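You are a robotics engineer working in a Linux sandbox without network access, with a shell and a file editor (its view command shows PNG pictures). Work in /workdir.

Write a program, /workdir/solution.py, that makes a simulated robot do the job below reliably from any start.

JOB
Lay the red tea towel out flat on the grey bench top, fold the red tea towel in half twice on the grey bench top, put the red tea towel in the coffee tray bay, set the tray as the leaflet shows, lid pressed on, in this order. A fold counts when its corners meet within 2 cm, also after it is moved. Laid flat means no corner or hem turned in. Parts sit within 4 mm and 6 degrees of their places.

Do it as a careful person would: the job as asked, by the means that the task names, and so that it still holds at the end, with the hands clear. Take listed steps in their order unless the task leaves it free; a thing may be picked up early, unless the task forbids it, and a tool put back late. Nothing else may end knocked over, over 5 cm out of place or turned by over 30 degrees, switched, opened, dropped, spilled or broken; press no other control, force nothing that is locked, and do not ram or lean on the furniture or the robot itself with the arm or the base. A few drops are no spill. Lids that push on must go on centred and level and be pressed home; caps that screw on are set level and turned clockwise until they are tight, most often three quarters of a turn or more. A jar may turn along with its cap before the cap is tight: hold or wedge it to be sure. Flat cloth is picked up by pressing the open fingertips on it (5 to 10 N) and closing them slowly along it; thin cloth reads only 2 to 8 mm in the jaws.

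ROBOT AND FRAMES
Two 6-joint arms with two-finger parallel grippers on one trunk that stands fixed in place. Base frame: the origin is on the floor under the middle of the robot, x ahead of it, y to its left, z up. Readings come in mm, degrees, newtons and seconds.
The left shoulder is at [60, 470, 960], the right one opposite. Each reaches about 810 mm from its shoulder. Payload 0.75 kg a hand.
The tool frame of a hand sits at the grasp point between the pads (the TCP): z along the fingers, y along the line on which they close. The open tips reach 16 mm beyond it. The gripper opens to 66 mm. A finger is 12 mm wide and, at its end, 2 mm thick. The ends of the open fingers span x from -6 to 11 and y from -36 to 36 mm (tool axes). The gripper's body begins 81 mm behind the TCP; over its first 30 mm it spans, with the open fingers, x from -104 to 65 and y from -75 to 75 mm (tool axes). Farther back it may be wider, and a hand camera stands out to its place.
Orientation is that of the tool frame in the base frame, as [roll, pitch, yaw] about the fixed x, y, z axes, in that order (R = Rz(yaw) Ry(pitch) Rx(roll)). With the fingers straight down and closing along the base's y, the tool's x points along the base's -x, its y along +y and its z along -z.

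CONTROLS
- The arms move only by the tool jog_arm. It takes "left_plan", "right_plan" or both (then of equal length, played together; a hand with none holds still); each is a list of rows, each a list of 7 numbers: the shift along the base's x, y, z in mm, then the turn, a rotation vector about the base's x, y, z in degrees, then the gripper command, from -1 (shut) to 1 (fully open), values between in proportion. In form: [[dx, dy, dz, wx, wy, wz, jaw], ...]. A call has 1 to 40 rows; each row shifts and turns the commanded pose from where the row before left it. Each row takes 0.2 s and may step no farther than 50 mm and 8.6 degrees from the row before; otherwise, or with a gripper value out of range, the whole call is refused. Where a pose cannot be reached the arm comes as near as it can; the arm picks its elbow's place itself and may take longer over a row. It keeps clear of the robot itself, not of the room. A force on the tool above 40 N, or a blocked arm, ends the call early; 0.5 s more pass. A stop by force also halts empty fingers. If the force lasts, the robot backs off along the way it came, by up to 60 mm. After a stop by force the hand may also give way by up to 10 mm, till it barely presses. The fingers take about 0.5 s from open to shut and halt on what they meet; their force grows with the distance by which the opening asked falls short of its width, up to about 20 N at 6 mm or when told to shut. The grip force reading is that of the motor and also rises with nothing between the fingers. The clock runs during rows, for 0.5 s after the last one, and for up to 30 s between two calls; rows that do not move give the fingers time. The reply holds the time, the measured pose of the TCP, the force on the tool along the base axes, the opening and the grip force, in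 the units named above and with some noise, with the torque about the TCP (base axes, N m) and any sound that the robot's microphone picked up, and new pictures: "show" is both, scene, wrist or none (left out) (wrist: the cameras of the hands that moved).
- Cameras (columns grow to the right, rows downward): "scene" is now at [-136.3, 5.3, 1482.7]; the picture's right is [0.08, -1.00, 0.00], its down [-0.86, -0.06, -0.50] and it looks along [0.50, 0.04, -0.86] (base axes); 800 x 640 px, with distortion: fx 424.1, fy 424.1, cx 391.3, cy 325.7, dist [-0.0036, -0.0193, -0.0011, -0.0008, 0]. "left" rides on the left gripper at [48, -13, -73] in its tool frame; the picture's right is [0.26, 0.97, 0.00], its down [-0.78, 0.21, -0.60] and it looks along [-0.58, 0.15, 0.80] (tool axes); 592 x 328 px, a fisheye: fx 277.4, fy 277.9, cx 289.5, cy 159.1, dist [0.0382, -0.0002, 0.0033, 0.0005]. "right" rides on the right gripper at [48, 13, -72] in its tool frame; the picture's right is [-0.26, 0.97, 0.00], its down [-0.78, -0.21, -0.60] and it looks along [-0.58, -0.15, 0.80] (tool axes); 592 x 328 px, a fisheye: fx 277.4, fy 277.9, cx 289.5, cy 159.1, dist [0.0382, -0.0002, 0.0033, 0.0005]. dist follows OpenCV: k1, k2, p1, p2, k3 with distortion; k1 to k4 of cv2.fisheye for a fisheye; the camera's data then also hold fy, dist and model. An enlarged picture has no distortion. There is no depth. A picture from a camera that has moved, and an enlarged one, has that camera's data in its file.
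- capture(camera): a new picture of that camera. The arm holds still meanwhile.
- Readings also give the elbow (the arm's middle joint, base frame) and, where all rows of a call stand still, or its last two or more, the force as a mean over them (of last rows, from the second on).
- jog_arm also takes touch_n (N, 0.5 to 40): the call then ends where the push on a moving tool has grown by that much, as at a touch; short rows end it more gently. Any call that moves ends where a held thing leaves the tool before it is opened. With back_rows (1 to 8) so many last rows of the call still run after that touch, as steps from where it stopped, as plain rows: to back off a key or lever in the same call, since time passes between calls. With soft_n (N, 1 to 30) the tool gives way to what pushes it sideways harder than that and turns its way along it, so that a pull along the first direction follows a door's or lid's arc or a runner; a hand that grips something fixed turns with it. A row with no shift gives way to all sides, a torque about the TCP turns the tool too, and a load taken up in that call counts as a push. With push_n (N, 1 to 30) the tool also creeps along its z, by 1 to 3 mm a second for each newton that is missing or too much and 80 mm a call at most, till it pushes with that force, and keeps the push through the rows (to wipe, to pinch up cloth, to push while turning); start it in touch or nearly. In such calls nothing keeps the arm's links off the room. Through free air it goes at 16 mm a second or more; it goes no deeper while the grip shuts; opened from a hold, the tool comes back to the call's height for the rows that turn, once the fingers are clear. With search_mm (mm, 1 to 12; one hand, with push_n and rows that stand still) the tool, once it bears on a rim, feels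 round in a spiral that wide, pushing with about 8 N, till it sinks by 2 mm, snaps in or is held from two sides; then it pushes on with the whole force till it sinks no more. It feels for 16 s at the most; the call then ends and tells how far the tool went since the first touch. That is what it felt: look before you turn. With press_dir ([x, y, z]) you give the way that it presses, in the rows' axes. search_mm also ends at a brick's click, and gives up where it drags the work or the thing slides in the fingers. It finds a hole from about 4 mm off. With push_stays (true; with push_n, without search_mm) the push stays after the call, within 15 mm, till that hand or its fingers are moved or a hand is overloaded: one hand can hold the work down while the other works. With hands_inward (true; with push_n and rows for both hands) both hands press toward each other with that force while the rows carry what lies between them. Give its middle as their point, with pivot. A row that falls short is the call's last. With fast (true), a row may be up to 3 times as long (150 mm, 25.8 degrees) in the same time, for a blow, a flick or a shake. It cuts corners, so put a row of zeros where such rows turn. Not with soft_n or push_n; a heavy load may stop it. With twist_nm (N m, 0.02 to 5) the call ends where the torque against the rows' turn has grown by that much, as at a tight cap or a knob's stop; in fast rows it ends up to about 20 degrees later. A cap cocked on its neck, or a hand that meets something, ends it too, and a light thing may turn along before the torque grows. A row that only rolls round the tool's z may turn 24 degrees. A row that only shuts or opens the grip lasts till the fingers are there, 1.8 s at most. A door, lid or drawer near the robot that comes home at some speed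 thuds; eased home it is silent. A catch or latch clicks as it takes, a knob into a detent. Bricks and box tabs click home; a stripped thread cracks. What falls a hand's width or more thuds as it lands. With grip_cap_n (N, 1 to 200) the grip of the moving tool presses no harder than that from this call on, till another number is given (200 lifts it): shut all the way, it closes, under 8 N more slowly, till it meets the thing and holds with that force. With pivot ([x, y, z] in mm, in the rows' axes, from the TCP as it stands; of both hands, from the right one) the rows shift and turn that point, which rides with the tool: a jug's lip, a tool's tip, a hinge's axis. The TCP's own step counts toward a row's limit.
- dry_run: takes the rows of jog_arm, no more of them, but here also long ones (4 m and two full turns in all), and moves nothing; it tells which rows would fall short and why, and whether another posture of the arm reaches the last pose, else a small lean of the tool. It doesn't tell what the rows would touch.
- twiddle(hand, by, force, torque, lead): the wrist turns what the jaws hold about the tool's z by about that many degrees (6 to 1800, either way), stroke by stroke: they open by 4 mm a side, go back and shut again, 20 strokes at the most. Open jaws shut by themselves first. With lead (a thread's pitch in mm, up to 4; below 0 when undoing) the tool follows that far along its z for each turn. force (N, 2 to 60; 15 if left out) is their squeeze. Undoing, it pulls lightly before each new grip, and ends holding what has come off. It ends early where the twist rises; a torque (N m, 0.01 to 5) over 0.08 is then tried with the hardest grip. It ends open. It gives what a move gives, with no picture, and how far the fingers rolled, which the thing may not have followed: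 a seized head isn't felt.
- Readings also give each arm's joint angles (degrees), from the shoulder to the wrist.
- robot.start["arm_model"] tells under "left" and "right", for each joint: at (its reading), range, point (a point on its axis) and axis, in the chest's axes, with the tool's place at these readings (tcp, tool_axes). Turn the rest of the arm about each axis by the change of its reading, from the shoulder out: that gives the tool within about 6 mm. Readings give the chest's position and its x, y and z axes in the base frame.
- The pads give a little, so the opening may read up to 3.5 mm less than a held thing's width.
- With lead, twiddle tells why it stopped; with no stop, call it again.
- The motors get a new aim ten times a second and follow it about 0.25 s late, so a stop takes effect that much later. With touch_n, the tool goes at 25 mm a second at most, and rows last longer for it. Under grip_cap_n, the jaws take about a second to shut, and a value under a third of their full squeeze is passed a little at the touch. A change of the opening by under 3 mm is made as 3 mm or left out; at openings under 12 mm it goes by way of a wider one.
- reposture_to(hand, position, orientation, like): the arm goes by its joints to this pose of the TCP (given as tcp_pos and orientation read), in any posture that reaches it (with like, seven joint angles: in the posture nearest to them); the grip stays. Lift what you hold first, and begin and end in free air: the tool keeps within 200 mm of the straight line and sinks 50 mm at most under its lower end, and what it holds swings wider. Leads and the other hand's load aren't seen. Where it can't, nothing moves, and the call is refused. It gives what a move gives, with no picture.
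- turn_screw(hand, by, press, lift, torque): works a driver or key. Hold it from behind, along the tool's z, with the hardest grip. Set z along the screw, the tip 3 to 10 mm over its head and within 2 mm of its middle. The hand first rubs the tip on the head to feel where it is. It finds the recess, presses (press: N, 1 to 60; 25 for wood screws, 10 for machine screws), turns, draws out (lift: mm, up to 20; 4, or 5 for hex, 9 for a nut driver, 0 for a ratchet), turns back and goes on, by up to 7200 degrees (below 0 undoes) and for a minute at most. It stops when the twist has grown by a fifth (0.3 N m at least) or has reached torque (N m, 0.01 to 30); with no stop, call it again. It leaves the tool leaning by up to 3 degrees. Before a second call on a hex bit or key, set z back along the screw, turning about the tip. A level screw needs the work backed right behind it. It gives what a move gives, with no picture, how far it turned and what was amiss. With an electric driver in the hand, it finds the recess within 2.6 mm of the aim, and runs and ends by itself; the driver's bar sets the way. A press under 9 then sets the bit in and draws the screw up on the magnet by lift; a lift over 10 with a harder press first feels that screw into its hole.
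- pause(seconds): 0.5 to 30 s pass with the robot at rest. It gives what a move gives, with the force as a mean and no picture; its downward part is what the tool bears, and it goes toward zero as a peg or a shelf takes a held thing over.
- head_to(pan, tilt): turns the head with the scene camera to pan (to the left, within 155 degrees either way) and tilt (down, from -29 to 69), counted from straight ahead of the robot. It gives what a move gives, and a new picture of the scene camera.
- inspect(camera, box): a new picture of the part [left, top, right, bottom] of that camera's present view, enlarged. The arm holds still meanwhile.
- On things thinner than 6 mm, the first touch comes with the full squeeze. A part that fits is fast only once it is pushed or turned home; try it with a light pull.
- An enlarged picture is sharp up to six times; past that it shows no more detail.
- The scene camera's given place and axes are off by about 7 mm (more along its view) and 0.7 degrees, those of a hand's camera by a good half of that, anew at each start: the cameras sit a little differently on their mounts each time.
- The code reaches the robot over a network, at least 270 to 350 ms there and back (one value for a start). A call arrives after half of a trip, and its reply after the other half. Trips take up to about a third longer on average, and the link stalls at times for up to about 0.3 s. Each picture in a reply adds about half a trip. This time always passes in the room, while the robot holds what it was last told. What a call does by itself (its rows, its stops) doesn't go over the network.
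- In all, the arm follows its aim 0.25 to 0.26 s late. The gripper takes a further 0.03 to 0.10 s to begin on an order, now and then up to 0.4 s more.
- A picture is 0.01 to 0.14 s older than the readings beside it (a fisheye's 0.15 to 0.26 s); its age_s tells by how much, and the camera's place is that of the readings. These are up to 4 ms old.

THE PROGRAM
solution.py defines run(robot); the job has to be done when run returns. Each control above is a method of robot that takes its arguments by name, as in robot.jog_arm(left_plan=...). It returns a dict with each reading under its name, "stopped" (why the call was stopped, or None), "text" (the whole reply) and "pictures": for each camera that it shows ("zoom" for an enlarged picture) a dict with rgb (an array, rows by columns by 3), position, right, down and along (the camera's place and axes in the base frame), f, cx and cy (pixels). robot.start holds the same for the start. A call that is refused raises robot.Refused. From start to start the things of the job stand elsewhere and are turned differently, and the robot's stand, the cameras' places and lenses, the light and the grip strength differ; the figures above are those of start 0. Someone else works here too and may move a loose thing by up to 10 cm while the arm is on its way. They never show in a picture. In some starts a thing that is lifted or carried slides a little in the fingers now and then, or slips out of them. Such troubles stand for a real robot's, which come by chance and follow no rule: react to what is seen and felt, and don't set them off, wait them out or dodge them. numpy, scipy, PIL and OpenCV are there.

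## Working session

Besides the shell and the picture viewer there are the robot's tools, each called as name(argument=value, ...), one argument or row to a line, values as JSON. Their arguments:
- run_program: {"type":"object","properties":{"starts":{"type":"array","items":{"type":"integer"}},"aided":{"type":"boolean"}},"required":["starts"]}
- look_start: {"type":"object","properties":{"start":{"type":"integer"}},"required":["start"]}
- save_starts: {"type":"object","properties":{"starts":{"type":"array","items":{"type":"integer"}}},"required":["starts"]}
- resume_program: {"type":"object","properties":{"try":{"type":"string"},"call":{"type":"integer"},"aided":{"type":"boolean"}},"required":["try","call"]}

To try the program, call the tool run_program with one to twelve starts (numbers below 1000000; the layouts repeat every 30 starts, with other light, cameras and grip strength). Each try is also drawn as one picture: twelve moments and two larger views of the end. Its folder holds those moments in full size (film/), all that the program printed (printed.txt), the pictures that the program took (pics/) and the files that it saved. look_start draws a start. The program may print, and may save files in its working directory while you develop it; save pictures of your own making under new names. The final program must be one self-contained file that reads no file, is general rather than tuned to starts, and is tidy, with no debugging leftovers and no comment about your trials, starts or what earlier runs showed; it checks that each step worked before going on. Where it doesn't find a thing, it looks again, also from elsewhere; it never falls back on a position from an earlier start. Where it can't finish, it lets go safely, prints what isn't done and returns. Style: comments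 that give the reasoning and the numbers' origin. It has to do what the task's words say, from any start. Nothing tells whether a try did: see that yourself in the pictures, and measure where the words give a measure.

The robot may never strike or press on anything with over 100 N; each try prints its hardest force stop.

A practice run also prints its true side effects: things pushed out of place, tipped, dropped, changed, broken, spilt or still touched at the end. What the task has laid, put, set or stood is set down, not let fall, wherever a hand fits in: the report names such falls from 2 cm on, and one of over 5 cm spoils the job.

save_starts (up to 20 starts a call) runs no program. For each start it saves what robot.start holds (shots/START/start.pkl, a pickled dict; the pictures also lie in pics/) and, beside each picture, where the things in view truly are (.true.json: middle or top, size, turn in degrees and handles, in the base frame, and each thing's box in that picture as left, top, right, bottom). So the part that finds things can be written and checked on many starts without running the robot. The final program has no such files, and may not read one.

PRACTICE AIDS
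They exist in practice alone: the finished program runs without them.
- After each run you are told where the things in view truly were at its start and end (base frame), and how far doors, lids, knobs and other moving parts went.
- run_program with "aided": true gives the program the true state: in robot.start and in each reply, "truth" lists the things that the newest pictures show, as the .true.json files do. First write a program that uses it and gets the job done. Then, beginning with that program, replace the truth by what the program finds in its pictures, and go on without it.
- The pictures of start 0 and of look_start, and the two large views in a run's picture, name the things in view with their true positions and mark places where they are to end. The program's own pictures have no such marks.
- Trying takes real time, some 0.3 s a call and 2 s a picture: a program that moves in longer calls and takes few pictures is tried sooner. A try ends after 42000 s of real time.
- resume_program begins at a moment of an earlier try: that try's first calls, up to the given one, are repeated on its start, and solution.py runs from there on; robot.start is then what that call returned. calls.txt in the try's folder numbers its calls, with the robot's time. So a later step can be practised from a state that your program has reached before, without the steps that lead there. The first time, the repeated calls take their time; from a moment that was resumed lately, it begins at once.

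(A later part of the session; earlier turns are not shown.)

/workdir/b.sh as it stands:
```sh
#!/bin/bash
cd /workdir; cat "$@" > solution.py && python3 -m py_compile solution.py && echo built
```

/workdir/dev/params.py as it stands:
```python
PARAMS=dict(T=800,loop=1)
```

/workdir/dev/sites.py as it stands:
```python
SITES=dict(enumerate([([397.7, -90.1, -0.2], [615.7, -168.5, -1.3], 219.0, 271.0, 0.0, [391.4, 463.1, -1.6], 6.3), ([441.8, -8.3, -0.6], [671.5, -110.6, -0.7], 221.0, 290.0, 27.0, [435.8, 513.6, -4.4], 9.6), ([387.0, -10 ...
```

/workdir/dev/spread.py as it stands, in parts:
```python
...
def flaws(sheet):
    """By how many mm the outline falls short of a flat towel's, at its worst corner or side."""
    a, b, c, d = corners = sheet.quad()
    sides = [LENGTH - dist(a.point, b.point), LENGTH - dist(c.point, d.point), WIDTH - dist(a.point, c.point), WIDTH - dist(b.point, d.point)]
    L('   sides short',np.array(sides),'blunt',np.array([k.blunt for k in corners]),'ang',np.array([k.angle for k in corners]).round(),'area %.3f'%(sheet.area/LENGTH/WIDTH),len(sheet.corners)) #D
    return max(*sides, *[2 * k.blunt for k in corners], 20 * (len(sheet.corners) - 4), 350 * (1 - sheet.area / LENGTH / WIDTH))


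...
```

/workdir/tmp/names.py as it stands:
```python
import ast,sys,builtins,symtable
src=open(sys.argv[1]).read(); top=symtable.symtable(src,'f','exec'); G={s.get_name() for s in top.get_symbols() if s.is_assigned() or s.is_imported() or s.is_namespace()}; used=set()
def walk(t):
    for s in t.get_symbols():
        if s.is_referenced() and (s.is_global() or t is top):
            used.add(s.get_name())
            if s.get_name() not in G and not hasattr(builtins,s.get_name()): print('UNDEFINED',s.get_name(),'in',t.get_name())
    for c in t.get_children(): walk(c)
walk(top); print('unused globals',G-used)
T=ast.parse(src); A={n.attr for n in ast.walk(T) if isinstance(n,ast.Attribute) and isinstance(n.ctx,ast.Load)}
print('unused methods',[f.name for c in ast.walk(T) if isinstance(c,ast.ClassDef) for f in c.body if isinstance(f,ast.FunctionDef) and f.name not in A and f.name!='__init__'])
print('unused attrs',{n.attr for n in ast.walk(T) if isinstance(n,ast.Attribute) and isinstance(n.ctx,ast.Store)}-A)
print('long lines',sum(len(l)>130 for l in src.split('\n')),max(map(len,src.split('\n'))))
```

```bash
cd /workdir; for D in runs/171_*; do echo "## ${D:14}"; grep -E "UNDONE|LONG HEM|NEAR HEM|BITE|sides short|span|VARIANT|trace|Error" $D/log.txt | sed -E 's/ +/ /g; s/ang \[[^]]*\]//; s/blunt \[[^]]*\]//; s/sides short//; s/BITE . (\S+) .*/b\1/; s/\[[^]]*\] floor [0-9]+ entry//; s/area.*//; s/\.[0-9]*( |\])/\1/g' | tr '\n' ' ' | sed -E 's/([0-9]+ (LONG|NEAR|UNDONE)|VARIANT)/\n \1/g; s/ +/ /g'; echo; done | grep -v '^ *$' | cut -c1-260
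```

```text
## 27
 146 LONG HEM 265.8 b10 b103 span 1.9727062211208022 [-2 30 -5 57] 
 VARIANT 1 208 trace r 140 off 8 end 18 25: E16 M33 40,29 40,28 40,31 40,30 21,30 w 0.0 231 trace r 140 off 10 end 29 26: E25 M25 40,29 40,32 40,30 25,27 w 1.8 262 trace l 300 off 14 end -15 34: E29 M24 40,21 40,0 40,0 40,0 40,0 40,0 40,0 25,5 w 1.8 
 267 NEAR HEM 477.6 b14 b19 span 19.220981960538893 [ 7 5 -1 -2] 
 VARIANT 0 326 trace r 140 off 12 end 40 19: E30 M35 40,32 40,34 29,33 w 1.8 357 trace l 300 off 20 end -15 33: E16 M4 40,29 40,30 40,18 40,12 40,17 40,19 40,19 14,0 w 0.0 382 trace l 300 off 16 end 18 35: E19 M21 40,28 40,26 40,26 40,28 19,24 w 10.8 
 387 NEAR HEM 691.4 b37 b10 span 10.56430410988861 [-2 -0 -7 1] 
 VARIANT 1 
## 30
 192 LONG HEM 330.1 b1 b17 span 14.65737298260649 [-4 3 -1 -4] 
 VARIANT 1 250 trace r 140 off -4 end 51 26: E9 M31 40,27 34,32 w 1.8 273 trace l 300 off 35 end 32 14: E45 M33 40,48 40,41 37,30 31,28 w 1.8 
 278 NEAR HEM 499.6 b18 b28 span 8.496041134714858 [-4 0 -3 -4] 
 VARIANT 0 336 trace r 140 off -4 end 40 30: E0 M9 40,4 40,10 26,12 w 0.0 359 trace r 140 off 10 end 29 34: E0 M33 40,12 40,0 40,0 23,0 w 0.0 
 361 UNDONE t=657 a corner could not be scooped up 
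## 33
 77 UNDONE t=138 the towel left the fingers 
 254 LONG HEM 429.3 b74 b25 span -30.094870955029137 [25 7 11 41 ] 
 VARIANT 0 312 trace r 140 off 9 end 40 24: E40 M34 40,31 40,30 31,32 w 1.9 335 trace l 300 off 30 end 29 20: E36 M42 40,49 40,35 40,27 25,28 w 1.6 
 340 NEAR HEM 591.7 b30 b23 span 11.192323097465248 [-2 2 33 33] 
 VARIANT 1 398 trace r 140 off 0 end 40 11: E19 M31 40,33 40,34 25,37 w 1.9 425 trace l 300 off 35 end 7 29: E29 M30 40,39 40,27 40,24 40,24 40,25 30,28 w 1.9 
 430 NEAR HEM 759.5 b30 b26 span 14.564729806605726 [-2 0 -4 -1 ] 
## 35
 129 LONG HEM 257.1 b65 b-1 span -2.1555310169837867 [-6 9 21 4 ] 
 VARIANT 1 188 trace r 140 off 19 end 40 24: E51 M30 40,32 40,36 28,27 w 1.7 215 trace l 300 off 16 end 7 24: E32 M46 40,33 40,30 40,30 40,30 40,23 23,25 w 1.4 
 220 NEAR HEM 424.1 b32 b26 span 9.16373982926433 [-7 3 8 -0] 
 VARIANT 0 278 trace r 140 off 12 end 40 34: E9 M20 40,6 40,21 28,9 w 1.6 303 trace l 300 off 28 end 18 28: E29 M36 40,33 40,32 40,29 40,24 25,20 w 1.9 
 308 NEAR HEM 592.6 b28 b12 span 15.993385315617331 [-5 0 0 -0] 
 VARIANT 1 363 trace r 140 off 6 end 51 10: E18 M44 40,43 21,38 w 1.8 386 trace l 300 off 15 end 29 30: E35 M32 40,31 40,30 40,28 27,27 w 1.7 
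 391 NEAR HEM 757.0 b34 b23 span 7.266953808941253 [-9 0 0 -3] 
## 42
 127 LONG HEM 242.9 b7 b28 span -4.208178576236094 [-2 6 -0 -3] 
 VARIANT 0 184 trace r 132 off -4 end 40 10: E34 M32 40,33 40,31 20,44 w 1.7 213 trace l 300 off 35 end -4 29: E51 M47 40,37 40,30 40,23 40,16 40,20 40,23 34,23 w 1.7 
 218 NEAR HEM 425.6 b17 b36 span 11.481232105651884 [-2 -1 -0 -0] 
 VARIANT 1 276 trace r 127 off -4 end 40 30: E22 M18 40,21 40,13 31,27 w 1.7 301 trace l 300 off 28 end 18 22: E51 M46 40,40 40,32 40,17 40,16 33,23 w 2.0 
 306 NEAR HEM 604.6 b20 b38 span 12.232129652690276 [-5 4 -3 -1] 
 VARIANT 0 365 trace r 129 off -4 end 40 17: E35 M41 40,32 40,29 27,36 w 1.4 394 trace l 300 off 29 end -4 27: E51 M49 40,38 40,29 40,24 40,20 40,21 40,19 28,22 w 0.0 
## 43
 101 LONG HEM 216.4 b15 b69 span 18.750014340665757 [-0 3 -3 2] 
 VARIANT 0 156 trace r 112 off -4 end 62 30: E0 M0 40,0 w 62.9 172 trace r 104 off -4 end 62 30: E7 M0 40,0 w 62.9 
 174 UNDONE t=364 a corner could not be scooped up 
 248 LONG HEM 522.7 b11 b50 span 1.258139031731048 [ 2 11 0 4] 
 VARIANT 1 310 trace r 122 off -4 end 29 30: E15 M2 40,10 40,14 40,20 33,20 w 1.7 333 trace l 300 off 13 end 29 34: E40 M27 40,25 40,22 40,22 32,17 w 1.7 
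 338 NEAR HEM 700.8 b31 b44 span 13.909214955527432 [ 6 -4 0 -3] 
 VARIANT 0 
## 46
 101 LONG HEM 210.7 b12 b51 span -12.577003810779445 [ 81 62 -1 -10] 
 116 UNDONE t=242 the near hem does not lie free 
 235 LONG HEM 469.0 b165 b17 span 16.782104026952652 [117 53 119 27] 
 250 UNDONE t=503 the near hem does not lie free 
 329 UNDONE t=654 no tip of the triangle lies free 
 379 LONG HEM 772.0 b87 b16 span -8.901281317079452 
## 47
 104 LONG HEM 208.4 b70 b16 span -2.6253326961871153 [-4 3 33 35] 
 VARIANT 0 165 trace r 140 off 1 end 29 16: E39 M32 40,36 40,35 40,24 30,23 w 1.6 194 trace l 300 off 20 end -4 29: E29 M42 40,16 40,35 40,21 40,13 40,15 40,11 28,0 w 1.2 
 199 NEAR HEM 378.6 b33 b25 span 17.237029530143104 [-3 -1 37 34] 
 VARIANT 1 261 trace r 140 off -1 end 29 16: E19 M22 40,33 40,38 40,20 25,15 w 2.0 277 trace l 300 off 21 end 62 36: E19 M21 40,0 w 66.0 300 trace l 300 off 14 end 29 34: E0 M33 40,26 40,25 40,27 34,22 w 1.6 
 305 NEAR HEM 581.1 b37 b20 span 17.148605084649546 [-4 -1 32 32] 
 VARIANT 0 365 trace r 140 off 2 end 40 14: E20 M18 40,31 40,39 33,31 w 1.6 392 trace l 300 off 16 end 7 34: E26 M29 40,29 40,21 40,26 40,24 40,25 29,28 w 1.6 
 397 NEAR HEM 754.4 b40 b23 span 16.93667448378767 [-3 5 -2 -3] 
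## 48
 172 LONG HEM 322.3 
 174 UNDONE t=329 the towel left the fingers 
 225 LONG HEM 434.3 b14 b21 span -4.318480445264356 [-1 2 1 2] 
 VARIANT 1 289 trace r 140 off 12 end 18 31: E8 M3 40,14 40,20 40,22 40,19 23,31 w 0.0 314 trace r 140 off 15 end 18 29: E7 M0 40,10 40,17 40,19 40,24 25,34 w 1.7 341 trace l 300 off 24 end 7 37: E19 M39 40,15 40,9 40,2 40,0 40,1 23,6 w 1.7 
 346 NEAR HEM 643.4 b8 b40 span 18.17676722556297 [-1 -1 -7 4] 
 VARIANT 0 409 trace r 140 off 25 end 18 21: E36 M24 40,29 40,33 40,33 40,31 19,30 w 1.7 
## 49
 104 LONG HEM 211.2 b12 b74 span 9.394261791007409 [-5 12 -0 40] 
 VARIANT 0 164 trace r 140 off -4 end 29 15: E36 M28 40,27 40,25 40,37 15,34 w 1.9 193 trace l 300 off 26 end -4 38: E31 M46 40,21 40,21 40,14 40,18 40,14 40,12 34,15 w 1.5 
 198 NEAR HEM 386.4 b35 b37 span 20.53670536781675 [1 1 1 2] 
 VARIANT 1 260 trace r 139 off -4 end 29 24: E29 M26 40,26 40,32 40,29 28,29 w 1.8 285 trace l 300 off 28 end 18 37: E29 M41 40,29 40,25 40,25 40,20 25,19 w 1.9 
 290 NEAR HEM 560.4 b27 b36 span 9.364396977971467 [-3 -2 -1 1 ] 
 VARIANT 0 352 trace r 140 off -3 end 29 21: E41 M27 40,27 40,26 40,37 23,28 w 1.9 379 trace l 300 off 27 end 12 38: E21 M31 40,23 40,17 40,12 40,11 35,22 31,21 w 1.8 
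 384 NEAR HEM 735.4 b35 b29 span 19.53291421757075 [-6 -2 34 35] 
## 50
 139 LONG HEM 290.1 b46 b22 span 0.8462255460866572 [-3 8 6 3] 
 VARIANT 0 200 trace r 122 off -4 end 29 30: E2 M8 40,9 40,12 40,23 31,26 w 1.6 225 trace l 300 off 35 end 20 27: E51 M33 40,41 40,29 40,25 38,28 26,22 w 1.9 
 230 NEAR HEM 472.2 b23 b40 span 18.371941822831502 [-1 3 3 4] 
 VARIANT 1 289 trace r 129 off -4 end 29 15: E31 M14 40,22 40,24 40,35 19,36 w 1.9 316 trace l 300 off 17 end 10 29: E51 M37 40,32 40,28 40,29 40,29 37,25 27,20 w 1.6 
 321 NEAR HEM 652.3 b46 b28 span 18.25276655010083 [-5 -0 35 34] 
 VARIANT 0 379 trace r 124 off -4 end 40 30: E12 M19 40,6 40,3 29,0 w 2.2 
## 51
 121 LONG HEM 235.7 b4 b45 span 17.930936812827326 [-2 11 -1 -6] 
 VARIANT 1 176 trace r 140 off -1 end 51 27: E12 M42 40,32 32,24 w 1.5 197 trace l 300 off 29 end 40 24: E28 M35 40,35 40,31 29,32 w 1.9 
 202 NEAR HEM 396.1 b25 b17 span 10.38393091174845 [-0 -0 -2 -0] 
 VARIANT 0 258 trace r 140 off 9 end 51 33: E14 M2 40,8 29,14 w 1.9 281 trace l 300 off 30 end 29 12: E51 M40 40,49 40,43 40,31 20,5 w 1.9 
 286 NEAR HEM 565.0 b25 b19 span 13.39241885381216 [-4 3 -2 -1] 
 VARIANT 1 341 trace r 140 off -4 end 51 10: E28 M51 40,44 34,36 w 1.9 364 trace l 300 off 35 end 29 29: E28 M32 40,34 40,33 40,21 26,21 w 1.9 
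 369 NEAR HEM 725.5 b34 b20 span 14.341014602388043 [-4 -3 31 33] 
```

```bash
cd /workdir; ls -la dev/ | head -60; cat final.sh; cat bp.sh; wc -l dev/{head,core,fit,things,see,cloth,spread,fold,crock,main}.py
```

```text
total 740
drwxr-xr-x 3 agent agent  4096 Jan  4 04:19 .
drwxr-xr-x 9 agent agent  4096 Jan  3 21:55 ..
-rw-r--r-- 1 agent agent 14899 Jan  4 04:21 cloth.py
-rw-r--r-- 1 agent agent 11256 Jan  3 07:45 cloth_136.py
-rw-r--r-- 1 agent agent 11578 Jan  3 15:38 cloth_163.py
-rw-r--r-- 1 agent agent 11425 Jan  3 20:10 cloth_164.py
-rw-r--r-- 1 agent agent 13044 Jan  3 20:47 cloth_165.py
-rw-r--r-- 1 agent agent 13576 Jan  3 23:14 cloth_167.py
-rw-r--r-- 1 agent agent 13971 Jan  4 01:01 cloth_168.py
-rw-r--r-- 1 agent agent 14210 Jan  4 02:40 cloth_169.py
-rw-r--r-- 1 agent agent 14411 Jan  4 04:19 cloth_170.py
-rw-r--r-- 1 agent agent 16123 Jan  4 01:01 core.py
-rw-r--r-- 1 agent agent 17687 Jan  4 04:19 crock.py
-rw-r--r-- 1 agent agent 17685 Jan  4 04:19 crock_170.py
-rw-r--r-- 1 agent agent  6597 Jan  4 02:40 dbg.py
-rw-r--r-- 1 agent agent   497 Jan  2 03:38 e.py
-rw-r--r-- 1 agent agent   252 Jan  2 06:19 e1.py
-rw-r--r-- 1 agent agent   535 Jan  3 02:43 e10.py
-rw-r--r-- 1 agent agent  1502 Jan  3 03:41 e11.py
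-rw-r--r-- 1 agent agent   160 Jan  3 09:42 e12.py
-rw-r--r-- 1 agent agent  1544 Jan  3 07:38 e13.py
-rw-r--r-- 1 agent agent  2489 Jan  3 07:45 e14.py
-rw-r--r-- 1 agent agent   882 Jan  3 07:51 e15.py
-rw-r--r-- 1 agent agent  1646 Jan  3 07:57 e16.py
-rw-r--r-- 1 agent agent  2303 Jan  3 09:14 e17.py
-rw-r--r-- 1 agent agent  1087 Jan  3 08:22 e18.py
-rw-r--r-- 1 agent agent   419 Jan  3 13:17 e2.py
-rw-r--r-- 1 agent agent   889 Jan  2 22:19 e3.py
-rw-r--r-- 1 agent agent   556 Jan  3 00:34 e4.py
-rw-r--r-- 1 agent agent   161 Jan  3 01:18 e5.py
-rw-r--r-- 1 agent agent   823 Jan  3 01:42 e6.py
-rw-r--r-- 1 agent agent   566 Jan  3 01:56 e7.py
-rw-r--r-- 1 agent agent  1585 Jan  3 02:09 e8.py
-rw-r--r-- 1 agent agent   462 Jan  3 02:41 e9.py
-rw-r--r-- 1 agent agent   521 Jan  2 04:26 e_play.py
-rw-r--r-- 1 agent agent   605 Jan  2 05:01 e_x.py
-rw-r--r-- 1 agent agent  8148 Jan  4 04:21 fit.py
-rw-r--r-- 1 agent agent 15509 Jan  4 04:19 fold.py
-rw-r--r-- 1 agent agent 11915 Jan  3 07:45 fold_136.py
-rw-r--r-- 1 agent agent 12811 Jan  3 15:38 fold_163.py
-rw-r--r-- 1 agent agent 12774 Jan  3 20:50 fold_165.py
-rw-r--r-- 1 agent agent 14376 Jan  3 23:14 fold_167.py
-rw-r--r-- 1 agent agent 14187 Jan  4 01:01 fold_168.py
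-rw-r--r-- 1 agent agent 15285 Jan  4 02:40 fold_169.py
-rw-r--r-- 1 agent agent 15411 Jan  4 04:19 fold_170.py
-rw-r--r-- 1 agent agent 11915 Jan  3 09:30 fold_flip.py
-rw-r--r-- 1 agent agent 10466 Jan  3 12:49 fold_margin.py
-rw-r--r-- 1 agent agent 11413 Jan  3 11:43 fold_tent.py
-rw-r--r-- 1 agent agent   318 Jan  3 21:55 head.py
-rw-r--r-- 1 agent agent 11490 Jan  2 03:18 lay.py
-rw-r--r-- 1 agent agent  9605 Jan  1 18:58 lib0.py
-rw-r--r-- 1 agent agent  1203 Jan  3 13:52 m1.py
-rw-r--r-- 1 agent agent  1515 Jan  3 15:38 m2.py
-rw-r--r-- 1 agent agent   837 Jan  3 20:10 m3.py
-rw-r--r-- 1 agent agent  1306 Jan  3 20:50 m4.py
-rw-r--r-- 1 agent agent  2735 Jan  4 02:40 main.py
-rw-r--r-- 1 agent agent  2735 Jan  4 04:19 main_170.py
drwxr-xr-x 2 agent agent  4096 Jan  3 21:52 old166
-rw-r--r-- 1 agent agent    26 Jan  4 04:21 params.py
#!/bin/bash
# builds the final file without debug lines -> $1
cd /workdir; python3 - "$1" <<'P'
import sys
parts=[open('dev/%s.py'%n).read() for n in 'head core fit things see cloth spread fold crock main'.split()]
s=parts[0]+'\n\n\n'.join('\n'.join(l for l in p.split('\n') if not l.rstrip().endswith('#D')).strip('\n') for p in parts[1:])+'\n'
open(sys.argv[1],'w').write(s)
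P
python3 -m py_compile $1 && wc $1; python3 tmp/names.py $1
cd /workdir; echo "PARAMS=dict($2)" > dev/params.py; ./b.sh dev/core.py dev/fit.py dev/things.py dev/see.py dev/cloth.py dev/spread.py dev/fold.py dev/crock.py dev/dbg.py dev/sites.py dev/params.py dev/$1.py dev/wrap.py
     5 dev/head.py
   392 dev/core.py
   155 dev/fit.py
   127 dev/things.py
   304 dev/see.py
   303 dev/cloth.py
   294 dev/spread.py
   282 dev/fold.py
   337 dev/crock.py
    60 dev/main.py
  2259 total
```

```bash
cd /workdir; cat dev/spread.py
```

```text
# ---------------------------------------------------------------------------
# The work place
# ---------------------------------------------------------------------------

WORK_VIEW = 8, 47       # the head's pan and tilt that take in all of the bench that the hands reach


class Site:
    """The tray, the leaflet, and the patch of bench where the towel is worked.

    Both hands reach the bench only where the tray stands, so the tray goes to the left for that time."""

    def __init__(self, bot):
        self.bot = bot
        park(bot, bot.left, bot.right)
        self.home = self.tray = look_for(bot, "the tray", -5, 50, self.find_tray)
        self.leaflet = look_for(bot, "the leaflet", *WORK_VIEW, self.find_leaflet)
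        x, y, _ = self.home
        self.edge = x - 150 - self.bench_beyond(vec(x - 150, y + 100, BENCH), -AHEAD)
        self.aside = y + np.clip(self.bench_beyond(vec(x + 170, y + 300, BENCH), toward(90)) + 120, 400, 545)
        # The near hem lies where the hands clear the platform, and the far one keeps off the leaflet's foot.
        self.near = max(self.edge + 25, min(297, self.leaflet[0] - 27 - WIDTH))
        self.middle = float(np.clip(0, y + 72, self.aside - 185 - LENGTH / 2 - 30))
        L('site',self.home,self.leaflet,'0.5 edge %.0f aside %.0f near %.0f middle %.0f'%(self.edge,self.aside-y,self.near,self.middle)) #D

    def find_tray(self):
        poses = lattice(range(330, 560, 8), range(-250, 150, 8), range(-8, 9, 4))
        return calibrate_scene(self.bot, search(Edges(self.bot.scene), TRAY_EDGES, poses, [5, 5, 2])[0])

    def find_leaflet(self):
        poses = self.home * (1, 1, 0) + lattice(range(130, 330, 8), range(-220, 60, 8), range(-12, 13, 3))
        leaflet, merit = search(Edges(self.bot.scene), LEAFLET_EDGES, poses, [5, 5, 2])
        L('leaflet %.2f'%merit) #D
        return leaflet if merit > 0.25 else None

    def read_plan(self):
        self.bot.call("capture", camera="scene")
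        leaflet = self.find_leaflet()
        if leaflet is None:
            return None
        self.leaflet = leaflet
        return read_leaflet(self.bot.zoom(placed(on_plan(BAY), leaflet), 130), leaflet)

    def bench_beyond(self, start, way):
        """How far the pale bench top shows from a point on it in a direction."""
        view = self.bot.scene
        band = grid(start + 300 * way, way, np.cross(UP, way), 300, 60)
        light = np.percentile(sample(view, view.rgb.min(2).astype(np.float32), band), 80, axis=1)
        return float(np.count_nonzero(light > 0.62 * np.percentile(light[:200], 90)))

    def towel(self):
        """The towel as the head sees it: first anywhere on the bench, then enlarged."""
        self.bot.call("capture", camera="scene")
        ring = Spread(self.bot.scene).ring
        pixels = self.bot.scene.pixel(ring)
        return Spread(self.bot.zoom((ring.min(0) + ring.max(0)) / 2, (np.ptp(pixels, axis=0) * (1, 1.25)).max() + 60))

    def pull_tray(self, arm, wall, y):
        """Draw the tray along by the left (1) or the right (-1) wall until its middle is at y. Pushed, it would slew."""
        start = at_height(placed(vec(0, 182.5 * wall, 0), self.tray), 757)
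        end = vec(self.home[0], y + 182.5 * wall, 759)
        def pose(tips):
            R = upright(arm, tips, toward(90), [0], 180)
            return tips - R @ TIPS, R
        arm.move(*travel(arm, *pose(start + 45 * UP)), width=56, step=45)
        arm.settle(*pose(start + 25 * UP), within=3, tries=2)
        arm.go(*pose(start), step=12)
        arm.grip(0, grip_cap_n=200)
        L(_n[0],'  tray w',arm.width) #D
        if arm.width > 3:
            arm.move(*[pose(tips) for tips in np.linspace(start, end, 7)[1:]], step=20)
            self.tray = vec(self.home[0], arm.tips[1] - 182.5 * wall, 0)
        arm.grip(24)
        arm.go(arm.p + 45 * UP, step=15)

    def see_tray(self):
        self.tray = look_for(self.bot, "the tray", WORK_VIEW[0] + 25 * (self.tray[1] > 200), WORK_VIEW[1],
                             lambda: find_tray(self.bot, self.tray))
        L('   tray seen',self.tray) #D
        self.bot.face(*WORK_VIEW)

    is_clear = property(lambda self: self.tray[1] > self.aside - 35)

    def clear(self):
        """Take the tray aside."""
        for _ in range(4):
            if self.is_clear:
                return
            self.pull_tray(self.bot.left, 1, self.aside)
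            park(self.bot, self.bot.left)
            self.see_tray()
        raise Undone("the tray would not slide aside")


# ---------------------------------------------------------------------------
# Laying the towel out
# ---------------------------------------------------------------------------

def pick_up(bot, site):
    """Pinch the towel wherever it lies. Returns the hand that holds it."""
    for attempt in range(6):
        heap = look_for(bot, "the towel", *WORK_VIEW, site.towel)
        spots = heap.ring.mean(0) + RANDOM.normal(0, 25 + 10 * attempt, (30, 3)) * (1, 1, 0)
        spot = max(spots, key=lambda p: min(heap.depth(p), 45) - 0.2 * dist(p, (400, p[1])))
        arm = bot.left if spot[1] > -40 else bot.right
        try:
            pinch(bot, {arm: Patch(spot, toward(arm.bearing(spot) + 90 + (0, 35, -35)[attempt % 3]))}, thick=2, tries=1)
            return arm
        except Undone:
            arm.grip(FULL_WIDTH)
            park(bot, arm)
    raise Undone("the towel could not be picked up")


def take_diagonal(bot, site, holder):
    """Get two opposite corners into the hands. What hangs lowest is a corner, and from there the opposite one."""
    x, y, z = holder.tips
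    holder.go(*reaching(holder, vec(x, min(y, 380), max(z, 1020)), holder.R), step=25)   # away from the bench's end, in case it slips
    p = vec(380, np.clip(holder.p[1], -60, 280), 1350)
    holder.swing(p, holder.radial(p, 10), step=30)
    keep(holder)
    for _ in range(6):
        taker = bot.right if holder is bot.left else bot.left
        if holder is bot.right:
            site.clear()
        taker.swing(*wait_pose(taker), step=45, width=FULL_WIDTH)
        for twist, deeper in ((0, -4), (22, 6), (-20, -14), (10, 0)):
            length = catch(bot, taker, holder, twist + RANDOM.uniform(-8, 8), deeper)
            if length:
                break
        else:
            break
        if length > LENGTH + 8 and site.is_clear:
            return
        holder = hand_over(bot, holder, taker, length)
    raise Undone("two opposite corners could not be caught")


def lay_triangle(bot, site):
    """Stretch the diagonal and lay it down, both halves trailing."""
    arms = bot.left, bot.right
    x, y = max(site.near, 290), max(site.middle, site.home[1] + 75)
    ways = {arm: vec(350, y + 130 * arm.side, 1200) for arm in arms}
    bot.move({arm: arm.arc(p, arm.radial(p, 25, -125 * arm.side)) for arm, p in ways.items()}, step=25)
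    pair = Pair(bot, 455, {arm: down(-90 * arm.side) for arm in arms})
    bot.move({arm: arm.arc(*pair.pose(arm, vec(x + 30, y + 160 * arm.side, 1085), 0, 25)) for arm in arms}, step=25)
    pair.go((vec(x + 30, y, 1085), 0, 25), step=12)
    pair.go(*[(vec(x + dx, y, BENCH + z), 0, 25) for dx, z in ((-20, 250), (20, 200), (115, 115), (235, 35))], step=20)
    pair.span = 425     # let go under tension, the cloth would spring back in a heap
    pair.go((vec(x + 255, y, BENCH + 28), 0, 25), step=10)


def let_go(bot, arm):
    arm.grip(40)
    arm.move((arm.p + vec(0, 30 * arm.side, 10), None), (arm.p + vec(0, 30 * arm.side, 80), None))
    park(bot, arm)


def take_long_hem(bot, site):
    """Each tip of the triangle shares a long hem with the farther hand. The other hand takes the uppermost tip."""
    triangle, choices = site.towel(), []
    pt(bot,'triangle') #D
    for tip in triangle.corners:
        keeper, arm = sorted((bot.left, bot.right), key=lambda arm: -dist(arm.tips, tip.point))
        legs = sorted(tip.legs, key=lambda leg: -leg @ (keeper.tips - tip.point))
        if 60 < tip.angle < 120 and tip.point[0] < keeper.tips[0] - 110 and 0.72 < dist(keeper.tips, tip.point) / LENGTH < 1.05:
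            choices.append((hem_shows(triangle.view, tip.point, legs[0], 230), keeper, arm, Hem(tip.point, *legs, depth=26)))
            L('   tip',tip.point[:2],'ang %.0f blunt %.0f d %.0f shows %.2f'%(tip.angle,tip.blunt,dist(keeper.tips,tip.point),choices[-1][0])) #D
    shows, keeper, arm, hem = max(choices, key=lambda choice: choice[0], default=(0, None, None, None))
    if shows < 0.7:
        raise Undone("no tip of the triangle lies free")
    let_go(bot, arm)
    hem.sweep = 0
    pinch(bot, {arm: hem})
    return Pair(bot, LENGTH - hem.along - 10, {either: down(90 * arm.side) for either in (arm, keeper)})


def lay_sheet(bot, site, pair):
    """Hang the towel from its long hem and draw it down onto the bench, away from the robot.

    The way starts shallow, which bends the bottom hem back before it bears weight and could tuck under.
    It ends so low that the flap in the jaws cannot fall back beneath the fingers."""
    hang, span = WIDTH - pair.bite, pair.span

    def at(x, z, lean=5):
        return vec(site.near + x, site.middle, BENCH + z), 0, lean
    pair.span, pair.splay = span - 20, 18
    pair.go(at(60, hang + 70, 0), step=25)
    pair.span = span + 3
    pair.go(at(-20, hang + 50, 0), step=15)
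    bot.zoom(vec(site.near-20,site.middle,920),400); bites(bot) #D
    pair.go(at(-63, hang + 30), at(-63, hang + 14), step=12)
    bot.call("pause", seconds=1)
    pair.span, pair.splay = span + PULL, 0      # upright, for room beside the crockery
    pair.go(at(40, hang - 32, 0), at(hang - 30, 30, 0), at(hang - 12, 15, 0), step=15)
    bot.zoom(vec(430,site.middle,740),300); L('   span',(bot.left.tips-bot.right.tips)[1]-span) #D
    pair.span = span
    pair.go(at(hang - 4, 11), step=8)
    bot.zoom(vec(430,site.middle,740),300) #D
    stroke_off(bot, 16, AHEAD, [(22, 0), (38, 3), (38, 40)])
    return site.towel()


def flaws(sheet):
    """By how many mm the outline falls short of a flat towel's, at its worst corner or side."""
    a, b, c, d = corners = sheet.quad()
    sides = [LENGTH - dist(a.point, b.point), LENGTH - dist(c.point, d.point), WIDTH - dist(a.point, c.point), WIDTH - dist(b.point, d.point)]
    L('   sides short',np.array(sides),'blunt',np.array([k.blunt for k in corners]),'ang',np.array([k.angle for k in corners]).round(),'area %.3f'%(sheet.area/LENGTH/WIDTH),len(sheet.corners)) #D
    return max(*sides, *[2 * k.blunt for k in corners], 20 * (len(sheet.corners) - 4), 350 * (1 - sheet.area / LENGTH / WIDTH))


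def near_hem(sheet):
    """The left and right end of the near long hem, and the direction from it onto the cloth."""
    a, b = (flat(corner.point) for corner in sheet.quad()[:2])
    if dist(a, b) < LENGTH - 45 or abs(heading(a - b) - 90) > 25 or sheet.area < 0.65 * LENGTH * WIDTH:
        raise Undone("the near hem does not lie free")
    return a, b, np.cross(unit(a - b), UP)


def take_near_hem(bot, site, sheet):
    """Take both corners of the near long hem by their faces. Pinched up, they would come out creased and uneven."""
    left, right = bot.left, bot.right
    a, b, u = near_hem(sheet)
    # A hand that leans for scooping reaches 140 mm back, and the platform begins at x = 196.
    drag(bot, {arm: np.linspace((a + b) / 2 + 120 * u + arm.side * 150 * unit(a - b), vec(365 + 120, site.middle + arm.side * 153, 0), 10)
               for arm in (left, right)})
    a, b, u = near_hem(site.towel())
    pt(bot,'DRAGGED') #D
    v, ahead = unit(a - b), heading(u)
    Rs = {arm: down(90 * arm.side) for arm in (left, right)}
    # A pleat raises the hem for the first finger to go under. It draws each corner in by half its width.
    pinch(bot, {left: Pleat(b + 205 * v, u)}, thick=0)
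    tips, R = at_height(left.tips + 18 * u + 20 * v, BENCH + 58), leaning(leaning(down(ahead + 180), -v, 30), -u, 12)
    P['B']=1-P.get('B',_rng.integers(2)); tips=tips-16*P['B']*u; L('   VARIANT',P['B']) #D
    left.go(*reaching(left, tips, R), step=10)
    hems = {left: Hem(a - 25 * v - 15 * u, -v, u), right: Hem(b + 42 * v - 15 * u, v, u)}
    trace(right, hems[right], about_z(ahead) @ Rs[right], left, 140, 38)
    left.grip(40)
    tips, R = at_height(b + 20 * v + 21 * u, BENCH + 42), leaning(leaning(down(ahead - 90), v, 12), -u, 15)
    bot.move({left: [(left.p + 70 * UP + 30 * v, None)] * 2, right: [(right.p + 20 * UP, None), reaching(right, tips, R)]}, step=12)
    keep(right)
    trace(left, hems[left], about_z(ahead) @ Rs[left], right, 300, 28)
    pair = Pair(bot, LENGTH - 55, Rs, 27)
    pair.splay = 15
    pair.go((at_height((left.tips + right.tips) / 2, BENCH + 55), ahead, 0), step=12)
    for arm, hem in hems.items():
        hem.along = 22 + 0.7 * (overhang(arm) - 26)     # a hem that flares looks longer, and one that curls shorter
        held(arm, hem) #D
    pair.span = LENGTH - hems[left].along - hems[right].along
    return pair, hems


def one_hand(bot):
    """After a mishap: free all hands but one that still holds the towel, and return that one."""
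    holder = max((arm for arm in (bot.left, bot.right) if holding(arm)), key=lambda arm: RANDOM.random(), default=None)
    for arm in (bot.left, bot.right):
        if arm is not holder:
            let_go(bot, arm)
    return holder


def put_down(bot, site, holder):
    """Trail the hanging towel out on the free bench, to be picked up by another spot."""
    if holder and site.is_clear:
        high, low = vec(360, 0, 1280), vec(400, site.middle + 120 * holder.side, BENCH + 45)
        way = [(p, holder.radial(p, pitch)) for p, pitch in zip(np.linspace(high, low, 6), np.linspace(20, 70, 6))]
        holder.move(*holder.arc(*way[0]), *way[1:], step=25)
        let_go(bot, holder)


def shake_out(bot, site, holder):
    """From a heap, or from the one hand that holds it anyhow, get the towel's long hem into both hands."""
    try:
        take_diagonal(bot, site, holder or pick_up(bot, site))
    except Undone:
        put_down(bot, site, one_hand(bot))      # it hangs doubled, or with no corner at the bottom
        raise
    L(_n[0],'DIAGONAL',bot.clock) #D
    lay_triangle(bot, site)
    return take_long_hem(bot, site)


def lay_flat(bot, site, pair):
    """Laying it again by the near hem turns the towel over, so what was creased in the fingers then hangs free."""
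    for last in (False, False, False, True):
        sheet = lay_sheet(bot, site, pair)
        pt(bot,'SHEET') #D
        if P.get('loop'): flaws(sheet); pair, _ = take_near_hem(bot, site, sheet); L(_n[0],'NEAR HEM',bot.clock); continue #D
        if flaws(sheet) < 15:   # a flat towel's outline is within 10 mm, and the narrowest turned hem takes off 20
            return sheet
        if last:
            raise Undone("the towel does not lie flat")
        pair, _ = take_near_hem(bot, site, sheet)
        L(_n[0],'NEAR HEM',bot.clock) #D
```

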